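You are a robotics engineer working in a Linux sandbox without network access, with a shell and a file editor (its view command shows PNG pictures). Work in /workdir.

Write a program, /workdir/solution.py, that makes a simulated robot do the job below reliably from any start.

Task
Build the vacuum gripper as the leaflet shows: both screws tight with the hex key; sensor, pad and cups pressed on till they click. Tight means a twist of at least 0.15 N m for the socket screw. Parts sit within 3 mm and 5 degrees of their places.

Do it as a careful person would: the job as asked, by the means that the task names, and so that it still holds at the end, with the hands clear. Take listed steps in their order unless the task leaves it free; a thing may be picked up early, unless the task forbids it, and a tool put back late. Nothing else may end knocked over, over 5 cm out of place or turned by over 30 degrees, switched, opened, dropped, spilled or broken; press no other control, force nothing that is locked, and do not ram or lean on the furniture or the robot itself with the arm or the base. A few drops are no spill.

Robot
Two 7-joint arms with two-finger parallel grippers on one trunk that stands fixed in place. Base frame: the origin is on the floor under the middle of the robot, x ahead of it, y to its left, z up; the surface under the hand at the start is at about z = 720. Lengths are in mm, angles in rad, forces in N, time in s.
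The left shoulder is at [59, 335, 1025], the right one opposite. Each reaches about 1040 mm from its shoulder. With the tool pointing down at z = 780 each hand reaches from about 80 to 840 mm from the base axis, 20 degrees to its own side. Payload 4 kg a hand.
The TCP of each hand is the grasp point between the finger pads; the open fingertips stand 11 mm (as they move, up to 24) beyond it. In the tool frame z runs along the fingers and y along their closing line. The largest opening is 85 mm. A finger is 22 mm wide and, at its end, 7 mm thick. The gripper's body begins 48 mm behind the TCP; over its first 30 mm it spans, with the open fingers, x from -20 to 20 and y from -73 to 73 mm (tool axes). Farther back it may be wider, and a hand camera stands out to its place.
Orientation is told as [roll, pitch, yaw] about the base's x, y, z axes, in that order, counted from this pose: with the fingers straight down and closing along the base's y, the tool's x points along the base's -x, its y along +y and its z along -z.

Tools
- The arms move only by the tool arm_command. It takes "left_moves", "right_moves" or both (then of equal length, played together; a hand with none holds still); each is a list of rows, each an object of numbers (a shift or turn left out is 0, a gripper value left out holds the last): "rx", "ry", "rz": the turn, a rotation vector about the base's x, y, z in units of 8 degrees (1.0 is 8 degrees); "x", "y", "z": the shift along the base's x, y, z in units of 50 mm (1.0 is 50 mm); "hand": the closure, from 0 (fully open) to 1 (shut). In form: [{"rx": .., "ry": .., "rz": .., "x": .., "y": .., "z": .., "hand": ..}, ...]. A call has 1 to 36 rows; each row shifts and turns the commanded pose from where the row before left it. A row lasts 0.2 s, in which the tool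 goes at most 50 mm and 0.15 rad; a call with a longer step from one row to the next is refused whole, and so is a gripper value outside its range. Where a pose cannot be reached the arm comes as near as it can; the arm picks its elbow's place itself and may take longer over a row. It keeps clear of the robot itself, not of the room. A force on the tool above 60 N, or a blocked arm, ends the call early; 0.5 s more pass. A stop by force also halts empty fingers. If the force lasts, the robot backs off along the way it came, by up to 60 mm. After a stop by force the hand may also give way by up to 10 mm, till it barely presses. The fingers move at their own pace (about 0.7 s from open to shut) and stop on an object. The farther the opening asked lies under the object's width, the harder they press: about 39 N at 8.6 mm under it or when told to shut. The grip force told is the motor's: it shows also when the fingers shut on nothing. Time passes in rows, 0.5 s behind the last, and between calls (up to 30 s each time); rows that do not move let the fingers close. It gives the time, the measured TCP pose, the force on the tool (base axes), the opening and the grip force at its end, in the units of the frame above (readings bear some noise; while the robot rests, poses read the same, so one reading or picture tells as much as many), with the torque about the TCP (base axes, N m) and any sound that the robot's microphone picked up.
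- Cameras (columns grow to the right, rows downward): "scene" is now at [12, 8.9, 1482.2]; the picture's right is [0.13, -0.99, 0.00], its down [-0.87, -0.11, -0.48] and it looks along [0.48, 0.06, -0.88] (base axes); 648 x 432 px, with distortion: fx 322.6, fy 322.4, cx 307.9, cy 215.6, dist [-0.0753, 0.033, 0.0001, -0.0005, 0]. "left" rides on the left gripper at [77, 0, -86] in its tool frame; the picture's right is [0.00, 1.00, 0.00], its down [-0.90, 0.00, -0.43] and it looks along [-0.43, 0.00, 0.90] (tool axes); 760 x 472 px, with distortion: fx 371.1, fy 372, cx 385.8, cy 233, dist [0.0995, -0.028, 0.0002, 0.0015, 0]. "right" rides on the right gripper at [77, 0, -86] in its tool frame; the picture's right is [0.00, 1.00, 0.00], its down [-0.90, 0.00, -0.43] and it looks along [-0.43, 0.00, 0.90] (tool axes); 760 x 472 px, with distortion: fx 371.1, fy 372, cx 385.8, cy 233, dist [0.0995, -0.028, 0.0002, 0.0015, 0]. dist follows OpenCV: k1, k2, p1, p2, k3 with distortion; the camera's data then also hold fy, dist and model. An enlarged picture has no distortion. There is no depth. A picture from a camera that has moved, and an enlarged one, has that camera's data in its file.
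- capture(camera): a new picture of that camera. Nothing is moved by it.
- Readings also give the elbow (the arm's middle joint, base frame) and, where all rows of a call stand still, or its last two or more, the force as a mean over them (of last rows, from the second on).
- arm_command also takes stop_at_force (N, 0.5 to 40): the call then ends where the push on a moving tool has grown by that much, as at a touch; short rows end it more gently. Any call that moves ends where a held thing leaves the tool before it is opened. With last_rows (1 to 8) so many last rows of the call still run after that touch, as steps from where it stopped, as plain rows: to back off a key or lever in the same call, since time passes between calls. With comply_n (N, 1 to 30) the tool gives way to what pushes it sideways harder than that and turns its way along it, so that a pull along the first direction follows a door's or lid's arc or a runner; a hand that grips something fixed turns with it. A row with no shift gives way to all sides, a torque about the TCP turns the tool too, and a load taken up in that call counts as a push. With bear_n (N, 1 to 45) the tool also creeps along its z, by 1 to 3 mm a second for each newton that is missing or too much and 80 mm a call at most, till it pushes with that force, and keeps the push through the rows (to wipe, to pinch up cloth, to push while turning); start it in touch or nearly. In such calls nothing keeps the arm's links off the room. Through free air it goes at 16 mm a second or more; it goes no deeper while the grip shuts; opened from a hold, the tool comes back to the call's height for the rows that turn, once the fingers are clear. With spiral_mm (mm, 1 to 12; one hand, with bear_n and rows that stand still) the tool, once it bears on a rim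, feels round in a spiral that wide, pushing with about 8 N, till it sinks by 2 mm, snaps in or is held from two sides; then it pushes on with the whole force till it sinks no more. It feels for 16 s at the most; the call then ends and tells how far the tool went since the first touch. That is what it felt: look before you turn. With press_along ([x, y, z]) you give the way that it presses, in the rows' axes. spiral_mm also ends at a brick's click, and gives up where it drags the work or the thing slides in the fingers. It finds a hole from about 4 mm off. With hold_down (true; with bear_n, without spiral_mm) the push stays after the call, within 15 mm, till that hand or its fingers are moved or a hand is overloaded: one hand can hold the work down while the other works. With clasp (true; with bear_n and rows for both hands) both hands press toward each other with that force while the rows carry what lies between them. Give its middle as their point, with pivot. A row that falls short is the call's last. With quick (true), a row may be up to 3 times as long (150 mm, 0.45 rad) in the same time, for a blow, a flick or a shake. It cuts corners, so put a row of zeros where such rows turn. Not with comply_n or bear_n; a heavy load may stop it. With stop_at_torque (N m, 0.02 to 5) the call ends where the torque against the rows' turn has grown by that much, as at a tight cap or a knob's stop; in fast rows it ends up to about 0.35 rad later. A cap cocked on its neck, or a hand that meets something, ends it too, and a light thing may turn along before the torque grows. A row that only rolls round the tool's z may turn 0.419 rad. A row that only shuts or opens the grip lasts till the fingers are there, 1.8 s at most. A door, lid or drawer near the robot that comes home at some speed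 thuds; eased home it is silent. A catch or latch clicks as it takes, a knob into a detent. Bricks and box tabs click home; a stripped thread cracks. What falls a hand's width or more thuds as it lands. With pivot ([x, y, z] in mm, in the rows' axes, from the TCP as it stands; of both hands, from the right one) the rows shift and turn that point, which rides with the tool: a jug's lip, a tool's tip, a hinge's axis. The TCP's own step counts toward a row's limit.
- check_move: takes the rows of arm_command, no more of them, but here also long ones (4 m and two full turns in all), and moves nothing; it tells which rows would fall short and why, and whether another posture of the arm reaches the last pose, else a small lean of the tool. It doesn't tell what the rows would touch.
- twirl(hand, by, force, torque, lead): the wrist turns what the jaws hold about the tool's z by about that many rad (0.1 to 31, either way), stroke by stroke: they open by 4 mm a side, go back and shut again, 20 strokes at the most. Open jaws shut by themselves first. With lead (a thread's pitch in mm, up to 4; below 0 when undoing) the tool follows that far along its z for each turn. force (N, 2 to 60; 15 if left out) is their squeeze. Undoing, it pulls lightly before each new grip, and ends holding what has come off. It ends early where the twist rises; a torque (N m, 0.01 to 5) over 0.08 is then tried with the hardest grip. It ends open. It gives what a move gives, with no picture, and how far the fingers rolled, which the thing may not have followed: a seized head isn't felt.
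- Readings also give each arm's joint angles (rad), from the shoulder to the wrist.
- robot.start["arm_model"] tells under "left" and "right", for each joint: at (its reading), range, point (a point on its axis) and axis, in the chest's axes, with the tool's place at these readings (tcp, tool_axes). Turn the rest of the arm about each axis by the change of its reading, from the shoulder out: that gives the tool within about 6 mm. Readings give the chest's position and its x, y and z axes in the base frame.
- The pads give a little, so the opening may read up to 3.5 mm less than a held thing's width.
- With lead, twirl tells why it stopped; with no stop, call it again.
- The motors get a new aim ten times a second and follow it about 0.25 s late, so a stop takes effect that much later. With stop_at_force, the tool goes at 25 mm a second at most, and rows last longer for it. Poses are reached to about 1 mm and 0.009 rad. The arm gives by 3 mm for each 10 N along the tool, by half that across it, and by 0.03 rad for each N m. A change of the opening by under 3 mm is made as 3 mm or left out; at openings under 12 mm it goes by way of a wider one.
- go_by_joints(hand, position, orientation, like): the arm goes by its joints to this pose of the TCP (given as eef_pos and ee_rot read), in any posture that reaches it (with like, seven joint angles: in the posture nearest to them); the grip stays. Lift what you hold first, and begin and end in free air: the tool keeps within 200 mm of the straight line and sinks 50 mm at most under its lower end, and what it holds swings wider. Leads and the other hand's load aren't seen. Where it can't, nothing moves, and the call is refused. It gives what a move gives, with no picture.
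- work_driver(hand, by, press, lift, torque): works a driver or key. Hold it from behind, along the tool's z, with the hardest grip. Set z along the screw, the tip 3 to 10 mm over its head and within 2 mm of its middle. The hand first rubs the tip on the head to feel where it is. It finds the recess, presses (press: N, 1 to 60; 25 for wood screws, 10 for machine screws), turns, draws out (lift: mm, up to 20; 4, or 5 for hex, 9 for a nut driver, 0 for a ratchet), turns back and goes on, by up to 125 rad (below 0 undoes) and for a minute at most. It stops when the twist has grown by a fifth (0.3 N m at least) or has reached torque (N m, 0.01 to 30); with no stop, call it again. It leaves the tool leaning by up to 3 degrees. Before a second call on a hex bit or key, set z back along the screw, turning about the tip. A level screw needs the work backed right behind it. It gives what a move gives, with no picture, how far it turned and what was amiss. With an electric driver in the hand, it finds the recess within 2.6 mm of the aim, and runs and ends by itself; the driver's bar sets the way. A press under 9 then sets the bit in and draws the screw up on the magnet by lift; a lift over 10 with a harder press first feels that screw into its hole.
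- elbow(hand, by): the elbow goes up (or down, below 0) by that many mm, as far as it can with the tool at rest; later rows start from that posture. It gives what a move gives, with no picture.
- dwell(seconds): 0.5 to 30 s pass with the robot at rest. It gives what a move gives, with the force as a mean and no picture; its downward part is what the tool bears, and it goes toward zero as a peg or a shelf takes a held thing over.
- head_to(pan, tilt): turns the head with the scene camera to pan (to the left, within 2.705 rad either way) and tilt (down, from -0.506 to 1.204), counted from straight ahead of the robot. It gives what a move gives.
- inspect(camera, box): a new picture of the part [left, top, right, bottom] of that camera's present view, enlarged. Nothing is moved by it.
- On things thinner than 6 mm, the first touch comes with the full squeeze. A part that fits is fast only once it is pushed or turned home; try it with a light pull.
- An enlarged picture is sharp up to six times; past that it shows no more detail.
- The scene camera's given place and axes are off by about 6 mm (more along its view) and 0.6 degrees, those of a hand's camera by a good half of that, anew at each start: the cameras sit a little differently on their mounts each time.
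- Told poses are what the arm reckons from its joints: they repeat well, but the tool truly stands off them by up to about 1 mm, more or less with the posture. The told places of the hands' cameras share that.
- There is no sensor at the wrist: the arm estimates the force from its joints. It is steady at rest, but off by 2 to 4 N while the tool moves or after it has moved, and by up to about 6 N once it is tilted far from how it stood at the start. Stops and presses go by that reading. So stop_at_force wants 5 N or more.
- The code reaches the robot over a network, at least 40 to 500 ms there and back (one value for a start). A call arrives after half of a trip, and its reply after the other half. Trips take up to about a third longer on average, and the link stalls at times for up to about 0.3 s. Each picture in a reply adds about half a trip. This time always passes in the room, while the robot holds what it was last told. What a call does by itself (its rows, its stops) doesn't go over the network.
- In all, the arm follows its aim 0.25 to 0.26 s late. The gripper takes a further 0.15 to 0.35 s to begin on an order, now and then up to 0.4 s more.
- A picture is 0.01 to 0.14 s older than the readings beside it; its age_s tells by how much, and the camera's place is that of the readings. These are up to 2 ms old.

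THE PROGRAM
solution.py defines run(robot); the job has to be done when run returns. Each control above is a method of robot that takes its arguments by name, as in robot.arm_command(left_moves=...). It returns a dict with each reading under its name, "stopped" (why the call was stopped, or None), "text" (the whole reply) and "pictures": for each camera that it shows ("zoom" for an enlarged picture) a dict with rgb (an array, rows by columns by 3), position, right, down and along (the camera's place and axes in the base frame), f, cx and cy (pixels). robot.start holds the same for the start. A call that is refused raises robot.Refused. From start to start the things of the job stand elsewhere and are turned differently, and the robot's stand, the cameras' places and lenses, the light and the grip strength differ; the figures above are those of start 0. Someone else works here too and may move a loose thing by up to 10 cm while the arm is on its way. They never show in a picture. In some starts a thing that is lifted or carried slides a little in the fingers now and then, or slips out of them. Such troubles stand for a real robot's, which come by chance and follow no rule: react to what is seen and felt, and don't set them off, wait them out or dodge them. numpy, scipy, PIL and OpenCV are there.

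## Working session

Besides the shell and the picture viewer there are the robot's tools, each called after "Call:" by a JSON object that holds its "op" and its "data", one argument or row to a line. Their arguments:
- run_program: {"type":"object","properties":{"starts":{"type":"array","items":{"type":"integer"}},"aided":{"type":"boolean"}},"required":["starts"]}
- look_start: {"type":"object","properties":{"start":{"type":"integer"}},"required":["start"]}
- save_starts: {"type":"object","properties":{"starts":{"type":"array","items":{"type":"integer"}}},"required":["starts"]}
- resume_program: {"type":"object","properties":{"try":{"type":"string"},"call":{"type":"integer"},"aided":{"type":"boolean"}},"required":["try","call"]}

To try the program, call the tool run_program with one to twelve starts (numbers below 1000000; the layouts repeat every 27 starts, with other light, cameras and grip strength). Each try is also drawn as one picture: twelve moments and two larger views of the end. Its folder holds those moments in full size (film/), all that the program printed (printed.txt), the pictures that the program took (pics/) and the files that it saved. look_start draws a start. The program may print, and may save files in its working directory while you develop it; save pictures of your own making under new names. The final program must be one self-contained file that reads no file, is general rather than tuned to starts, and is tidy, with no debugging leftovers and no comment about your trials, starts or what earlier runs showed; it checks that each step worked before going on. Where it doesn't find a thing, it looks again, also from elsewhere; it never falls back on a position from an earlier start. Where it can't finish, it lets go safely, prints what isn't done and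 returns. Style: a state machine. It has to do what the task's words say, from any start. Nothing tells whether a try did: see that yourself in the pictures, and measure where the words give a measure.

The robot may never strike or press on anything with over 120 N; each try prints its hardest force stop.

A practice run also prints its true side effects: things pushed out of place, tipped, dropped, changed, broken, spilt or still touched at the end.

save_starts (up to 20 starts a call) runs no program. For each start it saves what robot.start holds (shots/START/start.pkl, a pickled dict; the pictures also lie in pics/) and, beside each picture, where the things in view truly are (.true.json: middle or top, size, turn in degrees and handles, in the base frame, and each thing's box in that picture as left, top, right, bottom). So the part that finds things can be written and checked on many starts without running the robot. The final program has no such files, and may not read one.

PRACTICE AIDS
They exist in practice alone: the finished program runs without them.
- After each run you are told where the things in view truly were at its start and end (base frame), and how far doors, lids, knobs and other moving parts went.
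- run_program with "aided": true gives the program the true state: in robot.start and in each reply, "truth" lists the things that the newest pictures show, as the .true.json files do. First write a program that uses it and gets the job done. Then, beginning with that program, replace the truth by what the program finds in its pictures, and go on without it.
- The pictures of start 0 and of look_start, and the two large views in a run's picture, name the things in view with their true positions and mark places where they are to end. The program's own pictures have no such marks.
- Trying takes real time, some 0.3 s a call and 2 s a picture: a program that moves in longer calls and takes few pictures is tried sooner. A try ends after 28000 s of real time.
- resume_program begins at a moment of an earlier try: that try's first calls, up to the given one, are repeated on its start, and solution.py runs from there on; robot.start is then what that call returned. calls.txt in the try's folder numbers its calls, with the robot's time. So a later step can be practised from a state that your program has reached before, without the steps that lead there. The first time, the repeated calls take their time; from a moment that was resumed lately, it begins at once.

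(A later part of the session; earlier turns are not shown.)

```bash
cd /workdir && cat src/g_kinds.py src/h_bench.py
```

```text
# ---------------------------------------------------------------------------------------------
# The kinds of loose things: how they look and how they may lie
# ---------------------------------------------------------------------------------------------

def ramp(x, none, full):
    return np.clip((x - none) / (full - none), 0, 1)


def blurred(image, sigma):
    return cv2.GaussianBlur(image, (0, 0), sigma)


def orange(view, scale):
    return ramp(view.redness, 0.7, 0.95) * ramp(view.redness + 0.35 * view.blueness, 0.55, 0.7)


def yellow(view, scale):
    return ramp(view.blueness, -0.35, -0.8) * ramp(view.redness, 0.25, 0.4) * ramp(view.redness, 0.72, 0.65)


def brass(view, scale):
    return ramp(view.blueness, -0.3, -0.5) * ramp(view.redness, 0.55, 0.65) * ramp(view.redness, 1.0, 0.9)


def blue(view, scale):
    return ramp(view.blueness, 0.12, 0.3) * ramp(view.redness, 0.35, 0.15)


def green(view, scale):
    return ramp(view.blueness, -0.15, -0.35) * ramp(view.redness, 0.2, 0.0)


def black(view, scale):
    return ramp(view.light, -0.9, -1.4) * ramp(view.redness, 0.85, 0.7) * ramp(view.blueness, 0.3, 0.15)


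def white(view, scale):
    """Grey, and lighter than what lies round it."""
    small = cv2.resize(view.light, None, fx=0.5 / scale, fy=0.5 / scale, interpolation=cv2.INTER_AREA)
    ground = cv2.resize(cv2.morphologyEx(small, cv2.MORPH_OPEN, np.ones((29, 29))), tuple(view.size))
    grey = ramp(abs(view.redness - 0.42), 0.25, 0.12) * ramp(view.blueness, -0.35, -0.2)
    return grey * ramp(view.light - ground, 0.15, 0.35) * ramp(view.light, -0.2, 0.0)


def wiry(view, scale):
    """Full of fine bright and dark lines, as a coil of steel wire is."""
    green_tone = view.tone[..., 1]
    fine = np.minimum(abs(green_tone - blurred(green_tone, 0.8 * scale)), 0.55)
    steely = (ramp(view.blueness, -0.55, -0.35) * ramp(view.blueness, 0.35, 0.2) * ramp(view.redness, 0.9, 0.75)
              * ramp(blurred(view.light, scale), -1.3, -0.9))
    return ramp(blurred(fine * np.float32(steely), 0.8 * scale), 0.08, 0.22)


def attitudes(tilts, step):
    """Orientations of a round thing whose axis is tilted by these angles toward all sides."""
    return [turn(t * heading(a)) for t in tilts
            for a in np.linspace(0, 2 * np.pi, max(1, int(2 * np.pi * np.sin(t) / step)), endpoint=False)]


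def yaws(step, span=np.pi, first=np.eye(3)):
    return [turn(UP * a) @ first for a in np.arange(-span, span, step)]


ANY_WAY = attitudes(np.linspace(0, np.pi, 11), 0.3)
UPRIGHT = [np.eye(3)]
KEY_LIES = [yaws(0.15, np.pi / 2), yaws(0.1, first=turn([np.pi / 2, 0, 0])),
            [R for tilt in (1.25, 1.57, 1.9, np.pi) for roll in (-0.5, 0, 0.5)
             for R in yaws(0.2, first=turn([tilt, 0, 0]) @ turn(UP * roll))]]


class Kind:
    """A kind of loose thing.

    lies: sets of orientations to try, the likelier set first. patch: the least and the most
    area (mm2) of its colour. proof: the share of its edges that a true sighting shows at least.
    """

    def __init__(self, name, shape, colour, lies, patch, grain, proof, tint_edges=4.0, round_=True):
        self.name, self.shape, self.colour, self.lies, self.grain = name, shape, colour, lies, grain
        self.patch, self.proof, self.tint_edges, self.round = patch, proof, tint_edges, round_
        self.big = bool(shape.radius > 45)
        self.field, self.shrink = max(64, 2.3 * shape.radius + 25), 1 if self.big else 2

    def shots(self, views, place, screens):
        return [Shot(v, place, self.shape.radius + 10, np.float32(self.colour(v, v.scale(place))), screens, self.tint_edges)
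                for v in views]


KINDS = {kind.name: kind for kind in (
    Kind("plate", PLATE, brass, [yaws(0.07)], (120, 900), 9, 0.3, 0.0, False),
    Kind("gasket", GASKET, green, [yaws(0.08)], (1800, 9000), 8, 0.45, round_=False),
    Kind("key", KEY, green, KEY_LIES, (350, 3500), 6, 0.3, round_=False),
    Kind("pad", PAD, white, [UPRIGHT, ANY_WAY], (500, 3600), 10, 0.45, 0.0),
    Kind("sensor", SENSOR, yellow, [ANY_WAY], (70, 900), 5, 0.4),
    Kind("screw", SCREW, black, [attitudes([1.1, 1.42, 1.75], 0.22), ANY_WAY], (70, 700), 4, 0.4, 0.0),
    Kind("collar", COLLAR, orange, [UPRIGHT, attitudes([0.25, 0.5, 0.8, 1.2, 1.57], 0.3)], (50, 1200), 2, 0.45),
    Kind("cup", CUP, blue, [attitudes([0, np.pi], 1), ANY_WAY], (60, 1600), 2, 0.45),
    Kind("spring", SPRING, wiry, [UPRIGHT, attitudes([1.57], 0.25), attitudes([0.3, 0.6], 0.25)], (45, 700), 7, 0.46, 0.0))}

SPANS = [2.0, 1.4, 1.0, 0.7, 0.5]


def merit(kind, pose, shots, least_tint=0.0):
    """How well the shots bear out a thing of this kind at this pose, from 0 to 1."""
    _, share, count = fit(kind.shape, pose, shots, [], [0] * 6)
    tints = [t for t in (shot.tinted(kind.shape, pose) for shot in shots) if t is not None]
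    shown = count / sum(len(kind.shape.outline(pose.local(shot.view.pose.p))) for shot in shots)
    return share * float(ramp(shown, 0.05, 0.5)) * float(np.clip(1.3 * np.mean(tints or [0]), least_tint, 1))


def recognise(kind, views, place, bench, *but, quick=False):
    """The pose of a thing of this kind near the place, and its merit; but are things to be left out of account."""
    shape, shots, ground = kind.shape, kind.shots(views, place, bench.screens(*but)), bench.obstacles(*but)
    best = (None, 0.0)
    for lies in kind.lies:
        for _, pose in guesses(shape, shots, place, lies, *((30, 14) if kind.big else (12, 9)))[:2 if quick else 5]:
            free = fit(shape, pose, shots, [4, 3] * kind.big + SPANS, [3, 3, 3, 0.15, 0.15, 0.15])[0]
            for pose, favour in [(free, 1.0), *((flat, 1.12) for flat in rested(kind, free, shots, bench))]:
                borne = ramp(ground.gap(pose(shape.skin)), 12, 2.3) * ramp(ground.gap(bench.bare_skin(shape, pose)), -6, -1.5)
                value = favour * merit(kind, pose, shots) * float(borne)
                best = max(best, (pose, value), key=lambda b: b[1])
        if best[1] > kind.proof + 0.3:
            break
    return best


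def rested(kind, pose, shots, bench):
    """The pose as it is if the thing stands flat on the floor under it, or a spring lies on it; none unless it nearly does."""
    shape, middle = kind.shape, pose(kind.shape.middle)
    lying = shape is SPRING and abs(pose.axis[2]) < 0.7
    level = unit(pose.axis * [1, 1, 0]) if lying else UP * np.sign(pose.axis[2])
    R = turn(swing(pose.axis, level)) @ pose.R
    flat = np.array([*middle[:2], bench.floor_under(middle) + (shape.solids[0].half[0] if lying else shape.middle[2])])
    if shape is KEY or angle(pose.axis, level) > 0.4 or abs(flat[2] - middle[2]) > 5:
        return []
    return [fit(shape, Pose(flat - R @ shape.middle, R), shots, SPANS[1:], [3, 3, 0, 0, 0, 0.1])[0]]


# ---------------------------------------------------------------------------------------------
# The bench: what is known to stand where
# ---------------------------------------------------------------------------------------------

TABLE_EDGE = -395.0
TABLE_TOP = box(0, 0, -50, 0, 900, 900)
WALLS = [box(480, 0, 0, 900, 100, 900), box(0, 740, 0, 900, 900, 100), box(0, -760, 0, 900, 900, 100)]


class Thing:
    """A thing that is to be handled.

    sure is false once it may have moved, seat is set once it is mounted, misses counts the failures with it where
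    it lies. Of a screw, drives is how often the key has been set on it, and sunk is how far that has turned it in.
    """

    def __init__(self, kind, pose, sure=True):
        self.kind, self.pose, self.sure = kind, pose, sure
        self.seat, self.misses, self.drives, self.sunk = None, 0, 0, 0.0

    @property
    def middle(self):
        return self.pose(self.kind.shape.middle)

    @property
    def solids(self):
        return [s.moved(self.pose) for s in self.kind.shape.solids]


class Bench:
    """The stand with the fixtures that go with it, the leaflet (in the stand's frame) and the things found."""

    def __init__(self, stand, leaflet):
        self.stand, self.leaflet, self.things = stand, leaflet, []

    def fixed(self, solids):
        return [s.moved(self.stand) for s in solids]

    def sheet(self, margin):
        sheet = LEAFLET.solids[0]
        return self.fixed([Solid(self.leaflet @ sheet.pose, sheet.half + margin)])

    def screens(self, *but):
        """All that may hide something."""
        return (self.fixed(STAND.solids[1:] + [RACK, SOCKET]) + self.sheet(0)
                + [s for thing in self.things if thing not in but for s in thing.solids])

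    def floors(self):
        return self.fixed([TABLE_TOP, *BASES])

    def floor_under(self, point):
        at = self.stand.local(point)
        return TABLE + max([2 * b.half[2] for b in BASES if (abs(at - b.pose.p) < b.half)[:2].all()] or [0])

    def hurdles(self, *but):
        """All that stands up from the floors."""
        return self.screens(*but) + self.sheet(9) + self.fixed(FITTINGS + WALLS)

    def obstacles(self, *but):
        return Obstacles(self.floors() + self.hurdles(*but))

    def bare_skin(self, shape, pose):
        """Points on a thing's surface, but for those where it may sit on a peg or in a hole."""
        points = pose(shape.skin)
        return points[np.linalg.norm(self.stand.local(points)[:, None, :2] - PEGS_AND_HOLES, axis=2).min(1) > 7.6]

    def in_rack(self, key):
        """Whether the key at this pose stands in its hole as it should; it may lean a little there."""
        off = np.linalg.norm(key(17 * UP) - (self.stand @ KEY_HOME)(17 * UP))
        return off < 4.5 and key.tilt < 0.15 and abs(np.sin(key.yaw)) < 0.3

    def bare_spot(self, thing, side, room):
        """A place on this side of the table, not far from its middle, that has so much room if any has."""
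        hurdles = Obstacles(self.hurdles(thing) + self.fixed(BASES))
        places = self.stand([(x, side * y, 6) for x in range(-290, -140, 20) for y in range(20, 330, 20)])
        return max(places, key=lambda place: hurdles.gap(place[None], room) - 0.1 * np.linalg.norm(place[:2] - (480, 90 * side)))

    def of_kind(self, kind):
        return [thing for thing in self.things if thing.kind is kind]


def find_stand(view):
    """The stand's rough place in a picture of the whole bench, by the pattern that the grey bases make."""
    cell = 3.0
    x, y = np.meshgrid(np.arange(250, 1050, cell), np.arange(-800, 800, cell), indexing="ij")
    redness = sample(view.redness - view.blueness / 2, view.project(np.stack([x, y, 0 * x + TABLE + 4], -1)))
    grey = np.float32(ramp(redness - np.percentile(redness, 25), 0, 0.4))
    u, v = np.meshgrid(np.arange(-180, 181, cell), np.arange(-510, 511, cell), indexing="ij")
    outside = np.min([np.maximum(abs(u - b.pose.p[0]) - b.half[0], abs(v - b.pose.p[1]) - b.half[1]) for b in BASES], 0)
    pattern = np.float32(-np.clip(outside / 3, -1, 1) * (abs(outside) < 18))
    pattern[pattern < 0] *= -pattern[pattern > 0].sum() / pattern[pattern < 0].sum()
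    match = cv2.matchTemplate(grey, pattern, cv2.TM_CCORR)
    at = np.unravel_index(match.argmax(), match.shape)
    return Pose((x[at] + 180, y[at] + 510, TABLE))


def find_leaflet(view, stand):
    """The leaflet's pose in the stand's frame, and the share of its border that bears it out."""
    shot = Shot(view, stand.p, 0)
    lies = [R for lean in (0.5, 0.56, 0.62) for R in yaws(0.04, 0.13, turn([0, lean, 0]))]
    fits = [fit(LEAFLET, pose, [shot], [9, 6, 4, 3, 2], [10, 10, 0, 0, 0.03, 0.05])
            for _, pose in guesses(LEAFLET, [shot], stand((238, 35, 126)), lies, 100, 0)[:6]]
    pose, share, _ = max(fits, key=lambda f: f[1])
    return stand.inverse() @ pose, share


def table_colour(views):
    """The table is the least red of what these views show."""
    pixels = np.vstack([v.colours.reshape(-1, 3) for v in views])
    redness = np.concatenate([v.redness[::4, ::4].ravel() for v in views])
    return np.median(pixels[redness < np.percentile(redness, 30)], 0)


def calibrate(views, stand):
    """Fits the stand's pose and the camera's error to views from all sides; gives both and how well they fit."""
    shots = [Shot(view, stand.p, STAND.radius) for view in views]
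    seen = [guesses(STAND, [shot], stand(STAND.middle), yaws(0.04, 0.1), 30, 0)[0][1].p for shot in shots]
    error = np.zeros(6)
    pose, share, _ = fit(STAND, Pose(np.median(seen, 0)), shots, [7, 6, 5, 4, 3, 2, 1.5, 1, 0.7, 0.5, 0.5],
                         [10, 10, 0, 0, 0, 0.05], error=error)
    return pose, error, share


def spots(kind, view, bench, thorough):
    """Places in the view where the kind's colour shows; unless thorough, not on any known thing."""
    scale = view.scale(view.on_level(view.size / 2, TABLE))
    others = [thing for thing in bench.things if thorough and thing.kind is not kind]
    known = view.hand + bench.screens(*others) + bench.fixed(BOLTS + [STAND_LABEL]) * (kind.colour is wiry)
    mask = np.uint8((kind.colour(view, scale) > 0.5) & ~view.cover(known, 2.0))
    disc = cv2.getStructuringElement(cv2.MORPH_ELLIPSE, (int(kind.grain * scale) | 1,) * 2)
    mask = cv2.morphologyEx(cv2.morphologyEx(mask, cv2.MORPH_CLOSE, disc), cv2.MORPH_OPEN, disc)
    _, _, stats, centres = cv2.connectedComponentsWithStats(mask)
    ground, places = bench.obstacles(), []
    for area, centre in zip(stats[1:, 4] / scale ** 2, centres[1:]):
        if kind.patch[0] < area < kind.patch[1]:
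            ray = np.array([view.on_level(centre, z) for z in np.arange(TABLE + 110, TABLE - 4, -2)])
            level = ray[ground.hide(ray, view.pose.p).argmax(), 2]
            places.append(view.on_level(centre, level + 3 + min(kind.shape.middle[2], 20 if kind.big else 8)))
    return [place for place in places if bench.stand.local(place)[0] > TABLE_EDGE]


def sightings(kinds, views, bench, thorough):
    """For each kind: where things of it seem to lie in these views, as (merit, place), the likeliest first."""
    found = {kind: [] for kind in kinds}
    for view in views:
        for kind in kinds:
            for place in spots(kind, view, bench, thorough):
                pose, value = recognise(kind, [view], place, bench, quick=True)
                found[kind].append((value, pose(kind.shape.middle) if value > kind.proof else place))
    for seen in found.values():
        seen.sort(key=lambda s: -s[0])
        seen[:] = [s for i, s in enumerate(seen) if all(np.linalg.norm((s[1] - t[1])[:2]) > 11 for t in seen[:i])]
    return found
```

```bash
cd /workdir && cat src/i_plan.py src/j_seats.py
```

```text
# ---------------------------------------------------------------------------------------------
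# Planning grips. A thing gets to its seat in one carry or, if it has to be turned over or to
# change hands, in several, between which it rests on the table.
# ---------------------------------------------------------------------------------------------

STANDOFF = 45.0
DARINGS = (0.0, 0.4, 1.0)
CARRY_COST = 3.0


def pitched(pitches, spins=(0.0,)):
    """Tool orientations that close across a thing's z."""
    return [turn(UP * spin) @ turn([0, pitch, 0]) @ DOWNWARD for spin in spins for pitch in pitches]


class Hold:
    """A pair of faces to hold a thing by, width apart, from z0 to z1 and reach to each side of its axis.

    tools are the tool orientations for it. squeeze is how far the jaws are told to close past the width,
    give is how far they may really get, least is the least length of the faces that the pads must cover.
    All of this is told in frame, a pose in the thing's own frame.
    """

    def __init__(self, width, z0, z1, tools, squeeze=9.0, reach=0.0, least=3.5, give=4.6, cost=0.0, frame=Pose()):
        self.width, self.z0, self.z1, self.tools, self.frame = width, z0, z1, tools, frame
        self.squeeze, self.reach, self.least, self.give, self.cost = squeeze, reach, least, give, cost

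    def grips(self, shape):
        """Each way to lay the finger pads on the faces, as (tool pose in the thing's frame, cost, hold)."""
        tip, middle = fingertip(self.width), UP * (self.z0 + self.z1) / 2
        levels = np.linspace(self.z0, self.z1, 21)[:, None] * UP
        for R in self.tools:
            face = levels + np.linspace(-self.reach, self.reach, 9)[:, None, None] * np.cross(R[:, 1], UP)
            for bite, shift in itertools.product((0.5, 2, 3.5, 6, 10), (0,) if shape is PLATE else (0, -4.5, 4.5, -8, 8)):
                tool = Pose(middle + R @ (shift, 0, bite - tip), R)
                x, _, z = tool.local(face).transpose(2, 0, 1)
                covered = ((abs(x) < 10) & (z < tip - 0.7)).any(0).mean() * (self.z1 - self.z0)
                tool = self.frame @ tool
                if covered >= self.least and hand_body(int(self.width) + 3).gap(tool.local(shape.skin)) > 0.3:
                    short = max(1 - covered / min(self.z1 - self.z0, 12), 0)
                    yield tool, self.cost + 5 * short ** 2 + (shift / 12) ** 2 + (max(5 - bite, 0) / 6) ** 2, self


def end_to_end(shape, radius, **more):
    """The hold by the two end faces of a round thing."""
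    return Hold(shape.height, -radius, radius, pitched([0.0], (0, np.pi)), reach=radius, cost=2,
                frame=Pose(shape.middle, turn([np.pi / 2, 0, 0])), **more)


ALL_ROUND = pitched(np.radians(np.arange(-171, 181, 9)))
NEAR_UPRIGHT = np.radians([-24, -16, -8, 0, 8, 16, 24])
ACROSS_KEY = pitched(np.radians(np.arange(-135, 136, 9)), (np.pi / 2, -np.pi / 2))
KEY_FROM_BEHIND = Hold(16, 86, 106, pitched([0.0], (0, np.pi)), 16, 35)

HOLDS = {
    "gasket": [Hold(76, 0, 4, pitched(NEAR_UPRIGHT, (0, np.pi)), 3.5, 31, 1.5),
               Hold(62, 0, 4, pitched(NEAR_UPRIGHT, (np.pi / 2, -np.pi / 2)), 3.5, 38, 1.5)],
    "plate": [Hold(18, 8, 18, pitched(NEAR_UPRIGHT, np.arange(24) * np.pi / 12))],
    "key": [KEY_FROM_BEHIND, Hold(70, 86, 106, ACROSS_KEY, 9, 6, cost=3), Hold(6.4, 44, 76, ACROSS_KEY, 6.4, least=10, cost=4)],
    "screw": [Hold(13, 22, 30, ALL_ROUND)],
    "sensor": [Hold(16, 12, 34, ALL_ROUND, least=5)],
    "pad": [Hold(52, 18, 27, ALL_ROUND), Hold(22, 0, 11, ALL_ROUND)],
    "spring": [Hold(14, 0, 16, ALL_ROUND, least=6)],
    "collar": [Hold(18, 0, 10, ALL_ROUND)],
    "cup": [Hold(20, 10, 18.7, ALL_ROUND, 8.5, give=7)]}

HOLDS_IN_NEED = {
    "screw": [end_to_end(SCREW, 4), Hold(8, 3, 20, ALL_ROUND, 8, least=6, cost=2)],
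    "sensor": [end_to_end(SENSOR, 5), Hold(12, 1, 11, ALL_ROUND, least=5, cost=2)],
    "spring": [end_to_end(SPRING, 7, give=7)],
    "collar": [end_to_end(COLLAR, 9)],
    "cup": [end_to_end(CUP, 7, squeeze=8.5, give=7)]}

RESTING_TILTS = {"screw": (1.42, 1.75), "sensor": (1.57,), "pad": (0, 0.87, 1.35), "spring": (0, 1.57),
                 "collar": (0, 1.57), "cup": (0, 1.4, 1.75), "plate": (0,), "gasket": (0,), "key": (1.57,)}


class Grips:
    """Grips as arrays: tool poses in the thing's frame (p, R), their costs and their holds."""

    def __init__(self, grips):
        tools, costs, self.holds = zip(*grips)
        self.p, self.R = np.array([t.p for t in tools]), np.array([t.R for t in tools])
        self.cost = np.array(costs)
        self.attitudes, first, self.attitude = np.unique(self.R, return_index=True, return_inverse=True, axis=0)
        self.attitude, self.attitude_p = self.attitude.ravel(), self.p[first]
        self.hull = np.array([Pose(p, R)(hand_hull(int(hold.width))) for p, R, hold in zip(self.p, self.R, self.holds)])


@lru_cache(None)
def hand_hull(width):
    """The corners of the hand that come lowest, however it leans."""
    solids = hand_solids(width)
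    return np.vstack([solids[i].corners() for i in (0, 1, 4, 7, 8, 10)])


@lru_cache(None)
def grips_of(name, in_need):
    holds = HOLDS[name] + HOLDS_IN_NEED.get(name, []) * in_need
    return Grips([grip for hold in holds for grip in hold.grips(KINDS[name].shape)])


def steps(way, step):
    """Points along a way that is given as shifts from its start, with the length gone at each."""
    corners = np.array([np.zeros(3), *way])
    lengths = np.r_[0, np.cumsum(np.linalg.norm(np.diff(corners, axis=0), axis=1))]
    gone = np.arange(step, lengths[-1] + step, step)
    return zip(np.stack([np.interp(gone, lengths, c) for c in corners.T], 1), gone)


def ways_out(points, obstacles):
    """Ways to lift a thing's points clear, as lists of shifts: straight up if that is free, else sideways first."""
    start = min(obstacles.gap(points), 0.5)

    def free(way):
        return all(obstacles.gap(points + shift, 3) > min(start - 0.8 + 0.12 * gone, 1.8) for shift, gone in steps(way, 2.5))

    if free([UP * STANDOFF]):
        return [[UP * STANDOFF]]
    for far in (5, 12, 22, 36):
        ways = [[UP * lift, UP * lift + far * side, UP * STANDOFF + far * side] for lift in (4, 8, 1.5) for side in RING[::3]]
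        ways = [way for way in ways if free(way)]
        if ways:
            return ways[:6]
    return []


class Stop:
    """A pose at which one arm may take a thing up or let it go, with the cost of each grip there.

    The costs begin as lower bounds; resolve makes that of one grip true by testing for collisions.
    """

    def __init__(self, arm, kind, grips, pose, ways, room, extra=0.0):
        self.arm, self.grips, self.ways, self.room = arm, grips, ways, room
        level = turn(UP * np.arctan2(pose.axis[1], pose.axis[0])) @ turn([0, pose.tilt, 0])
        self.poses = [Pose(pose.p, R) for R in level @ turn(np.arange(24)[:, None] * UP * np.pi / 12)] if kind.round else [pose]
        frames = np.array([pose.R for pose in self.poses])
        R = frames[None] @ grips.attitudes[:, None]
        p = pose.p + np.einsum("sij,gj->gsi", frames, grips.attitude_p)
        lean = angle(R[..., 2], -UP)
        strain = (arm.strain(p, R) + arm.strain(p + 40 * UP, R)) / 2 + lean ** 2 + (np.maximum(lean - 0.85, 0) / 0.17) ** 2
        lowest = pose.p[2] + (grips.hull @ frames[:, 2].T).min(1)
        self.costs = np.where(lowest > TABLE + room.floor_gap, strain[grips.attitude] + extra, np.inf)
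        self.least = self.costs.min(1)
        self.way_of = {}

    def tool(self, grip, spin):
        return self.poses[spin] @ Pose(self.grips.p[grip], self.grips.R[grip])

    def resolve(self, grip):
        """Tells by how much the grip's cost has risen."""
        before = self.least[grip]
        while True:
            spin = self.costs[grip].argmin()
            if (grip, spin) in self.way_of or np.isinf(self.costs[grip, spin]):
                self.least[grip] = self.costs[grip, spin]
                return self.least[grip] - before if np.isfinite(before) else 0.0
            cost, self.way_of[grip, spin] = self.room.cost(self.tool(grip, spin), self.grips.holds[grip].width, self.ways)
            self.costs[grip, spin] += cost

    def visit(self, grip):
        spin = self.costs[grip].argmin()
        hold = self.grips.holds[grip]
        return Visit(self.arm, self.poses[spin], self.tool(grip, spin), hold, hold.width + self.room.play, self.way_of[grip, spin])


Visit = namedtuple("Visit", "arm pose tool hold opening way")


class Room:
    """The room that one arm has for handling one thing; daring lets it go closer to what is in the way."""

    def __init__(self, bench, arm, *but, daring=0.0):
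        self.floors = Obstacles(bench.floors())
        self.hurdles = Obstacles(bench.hurdles(*but) + [arm.parked_other()])
        self.floor_gap, self.least_gap, self.play = 1.2 - 0.8 * daring, 1.0 - 1.8 * daring, 9.0 - 5 * daring
        self.arm = arm

    def cost(self, tool, width, ways):
        """The cost of the hand's coming and going at this tool pose, and the way for it with the thing."""
        shut = clearance(self.hurdles, tool, width, 3)
        if shut < self.least_gap or min(clearance(self.floors, tool, w, 3) for w in (width, width + self.play)) < self.floor_gap:
            return np.inf, None
        gap = shut + 4
        for back in (0, 10, 25, STANDOFF):
            gap = min(gap, clearance(self.hurdles, tool + -back * tool.axis, width + self.play, 7))
            if gap < self.least_gap:
                return np.inf, None
        for way in ways:
            if all(clearance(self.hurdles, tool + shift, width, 3) >= self.least_gap for shift, _ in steps(way, 15)):
                return ((7 - gap) / 3.5) ** 2 + self.arm.reluctance(tool), way
        return np.inf, None


def cheapest(starts, rests, ends):
    """The cheapest chain of at most three carries from a start to an end, or one that is nearly as cheap.

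    starts and ends are lists of stops; each rest is a list with one stop for each arm.
    Gives the chain's cost and its first carry, as the visits to take the thing and to leave it.
    """
    stops = [stop for rest in rests for stop in rest]
    grips, found = starts[0].grips, (np.inf, None, None)
    for rounds in itertools.count():
        if rounds == 60:
            for stop, grip in itertools.product(starts, range(len(grips.cost))):
                stop.resolve(grip)
        leaving, chains = starts, [[(0.0, [])] * len(starts)]
        best = (np.inf, None)
        for depth in range(3 if rests else 1):
            arrivals = carries(leaving, chains[-1], ends + stops, grips)
            best = min([best, *arrivals[:len(ends)]], key=lambda a: a[0])
            either = iter(arrivals[len(ends):])
            at_rests = [min([next(either) for _ in rest], key=lambda a: a[0]) for rest in rests]
            leaving = stops
            chains.append([chain for chain, rest in zip(at_rests, rests) for _ in rest])
        cost, chain = best
        if cost + min(0.1 + 0.02 * rounds, 1.0) >= found[0]:
            return found
        cost += sum(stop.resolve(grip) for stop, grip in {(stop, grip) for *pair, grip in chain for stop in pair})
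        if cost < found[0]:
            first, second, grip = chain[0]
            found = cost, first.visit(grip), second.visit(grip)


def carries(sources, chains, targets, grips):
    """For each target, the cheapest of the chains to the sources with one more carry added, as (cost, chain)."""
    found = {}
    for arm in {stop.arm for stop in targets}:
        own = [i for i, stop in enumerate(sources) if stop.arm is arm]
        if own:
            costs = np.array([sources[i].least + chains[i][0] for i in own])
            found[arm] = costs.min(0) + grips.cost + CARRY_COST, np.array(own)[costs.argmin(0)]
    arrivals = []
    for target in targets:
        costs, source = found.get(target.arm, (np.inf, None))
        costs = costs + target.least
        grip = costs.argmin()
        if np.isinf(costs[grip]):
            arrivals.append((np.inf, None))
        else:
            arrivals.append((costs[grip], chains[source[grip]][1] + [(sources[source[grip]], target, grip)]))
    return arrivals


def resting_poses(bench, thing):
    """Poses in which the thing may be laid on free spots of the table."""
    shape, poses = thing.kind.shape, []
    for place in (bench.bare_spot(thing, side, shape.radius + 70) for side in (-1, 1)):
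        for tilt in RESTING_TILTS[thing.kind.name]:
            for R in yaws(np.pi / 6, first=turn([tilt, 0, 0])) if tilt or not thing.kind.round else UPRIGHT:
                pose = Pose(place - R @ shape.middle, R)
                poses.append(pose + UP * (TABLE + 0.2 - pose(shape.skin)[:, 2].min()))
    return poses


def plan(bench, arms, thing, goals, ignored=(), daring=0.0):
    """The cost of bringing the thing to one of the goals, and the first carry for it.

    goals are pairs of a pose and an extra cost; with none, the thing is only to be laid aside.
    """
    kind, grips = thing.kind, grips_of(thing.kind.name, daring > 0)
    rooms = {arm: Room(bench, arm, thing, *ignored, daring=daring) for arm in arms}
    ways = ways_out(bench.bare_skin(kind.shape, thing.pose), bench.obstacles(thing, *ignored)) or [[UP * STANDOFF]] * (daring > 0)

    def stops(pose, ways, extra=0.0):
        return [Stop(arm, kind, grips, pose, ways, rooms[arm], extra) for arm in arms]

    starts = stops(thing.pose, ways)
    ends = [stop for pose, extra in goals for stop in stops(pose, [[UP * STANDOFF]], extra)]
    direct = cheapest(starts, [], ends) if ends else (np.inf,)
    if direct[0] < 2 * CARRY_COST + 1.5:
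        return direct
    rests = [stops(pose, [[UP * STANDOFF]], 0.3 * pose.tilt * (not goals)) for pose in resting_poses(bench, thing)]
    return cheapest(starts, rests, ends) if ends else cheapest(starts, [], sum(rests, []))


def plan_push(bench, arms, thing):
    """How the shut fingertips can best push the thing into the open: an arm, its first tool pose and the shift, or None."""
    obstacles = bench.obstacles(thing)
    hurdles = Obstacles(bench.hurdles(thing) + bench.fixed(BASES) * bool(bench.floor_under(thing.middle) == TABLE))
    skin, column = thing.pose(thing.kind.shape.skin), thing.middle + np.arange(0, 70, 7)[:, None] * UP
    least = min(obstacles.gap(skin + UP), 0.5) - 0.8
    options = []
    for way in RING[::3]:
        shifts = list(itertools.takewhile(lambda shift: obstacles.gap(skin + UP + shift) > least, np.arange(4, 61, 4)[:, None] * way))
        gains = [(hurdles.gap(column + shift, 30) - hurdles.gap(column, 30)) / 2 + shift @ way / 20 for shift in shifts]
        for tool in pushing_poses(skin, way) if len(shifts) > 2 else ():
            for arm in arms:
                cost = arm.strain(tool.p, tool.R) + arm.reluctance(tool)
                options.append((cost - max(gains), cost, arm, tool, shifts, gains))
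    best = (1.5, None)
    for bound, cost, arm, tool, shifts, gains in sorted(options, key=lambda option: option[0]):
        if bound > best[0] - 0.5:
            break
        if all(clearance(obstacles, tool + -back * tool.axis, 0, 3) > 1.2 for back in (0, 10, 25, STANDOFF)):
            free = list(itertools.takewhile(lambda shift: clearance(obstacles, tool + shift, 0, 3) > 1.2, shifts))
            for shift, gain in zip(free[2:], gains[2:]):
                best = min(best, (cost - gain, (arm, tool, shift)), key=lambda b: b[0])
    return best[1]


def pushing_poses(skin, way):
    """Tool poses that have the shut fingertips just behind these points, for a push along the way."""
    low, high = skin[:, 2].min(), skin[:, 2].max()
    leans = [np.zeros(3)] + [lean * side for lean in (0.3, 0.6, 0.9) for side in RING[::4]]
    for lean, yaw, z in itertools.product(leans, np.arange(8) * np.pi / 4, (low + 2.5, max(low + 4, high - 4))):
        R = tool_turn(lean, yaw)
        tips = hand_skin(0)[0] @ R.T
        tips = tips[tips[:, 2] < tips[:, 2].min() + high - z]
        p = skin.mean(0) - tips.mean(0)
        yield Pose(p + way * ((skin @ way).min() - 3 - ((p + tips) @ way).max()) + UP * (z - p[2] - tips[:, 2].min()), R)


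def best_visit(bench, arm, thing, grips, goals, daring=0.0):
    """The best visit of this arm to one of the goals with one of these grips, or None."""
    room = Room(bench, arm, thing, daring=daring)
    stops = [Stop(arm, thing.kind, Grips(grips), pose, [[UP * STANDOFF]], room, extra) for pose, extra in goals]
    while True:
        stop = min(stops, key=lambda stop: stop.least.min())
        grip = stop.least.argmin()
        if np.isinf(stop.least[grip]):
            return None
        if stop.resolve(grip) == 0:
            return stop.visit(grip)


# ---------------------------------------------------------------------------------------------
# The seats, in the order of the leaflet
# ---------------------------------------------------------------------------------------------

PLATE_LEVEL = 49.2
SCREW_TRAVEL = 6.8
SCREW_PITCH = 1.25


class Seat:
    """Where a thing belongs, in the frame of the mounted plate.

    entry is how far above its seat the thing first meets its pin or hole; drops are the heights
    at which it may be let go, the best first; click tells that it has to be pressed home.
    """

    def __init__(self, kind, place, entry, drops, click=False):
        self.kind, self.place, self.entry, self.drops, self.click = KINDS[kind], place, entry, drops, click
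        self.name = f"{kind} at ({place[0]:.0f}, {place[1]:.0f})" if any(place[:2]) else kind
        self.reversible = kind in ("spring", "collar")

    def pose(self, plate):
        return plate @ Pose(self.place)

    def goals(self, plate):
        """The poses in which the thing may be let go, with their extra costs. The key may be set right later."""
        ways = [(Pose(), 0.0)] + [(Pose(2 * self.kind.shape.middle, turn([np.pi, 0, 0])), 0.0)] * self.reversible
        if self.kind.shape is KEY:
            ways += [(Pose(R=turn(UP * i * np.pi / 8)), 2.0 if i == 8 else 5.0) for i in range(1, 16)]
        return [((self.pose(plate) + UP * drop) @ way, (drop - self.drops[0]) / 4 + extra) for drop in self.drops for way, extra in ways]

    def has(self, pose, plate):
        """Whether a thing at this pose sits in the seat or, if it has to click, is ready to be pressed home."""
        middle = self.kind.shape.middle
        x, y, z = self.pose(plate).local(pose(middle)) - middle
        tilt = min(pose.tilt, np.pi - pose.tilt) if self.reversible else pose.tilt
        twist = 0.0 if self.kind.round else abs(wrap(pose.yaw - plate.yaw))
        return np.hypot(x, y) < 2.2 and -2.5 < z < (self.entry - 2 if self.click else 2.8) and max(tilt, twist) < 0.1


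GASKET_SEAT = Seat("gasket", (0, 0, 45 - PLATE_LEVEL), 12, (4.5, 6.5))
PLATE_SEAT = Seat("plate", (0, 0, 0), 7.8, (0.5,))
SCREW_SEATS = [Seat("screw", (x, y, -7.2), 15.2, (1.5, 5, 8)) for x, y in SCREW_HOLES]
LATER_SEATS = ([Seat("sensor", (*SENSOR_HOLE, -4), 12, (1.5, 5), True), Seat("pad", (0, 0, 20), 8, (1,), True)]
               + [Seat("spring", (x, y, 7.6), 33.4, (4, 10, 16)) for x, y in STEMS]
               + [Seat("collar", (x, y, 23.8), 17.2, (2, 7)) for x, y in STEMS]
               + [Seat("cup", (x, y, 34.3), 6.7, (1,), True) for x, y in STEMS])
KEY_SEAT = Seat("key", KEY_HOME.p - UP * PLATE_LEVEL, 33, (3, 12))
SEATS = [GASKET_SEAT, PLATE_SEAT, *SCREW_SEATS, *LATER_SEATS]
```

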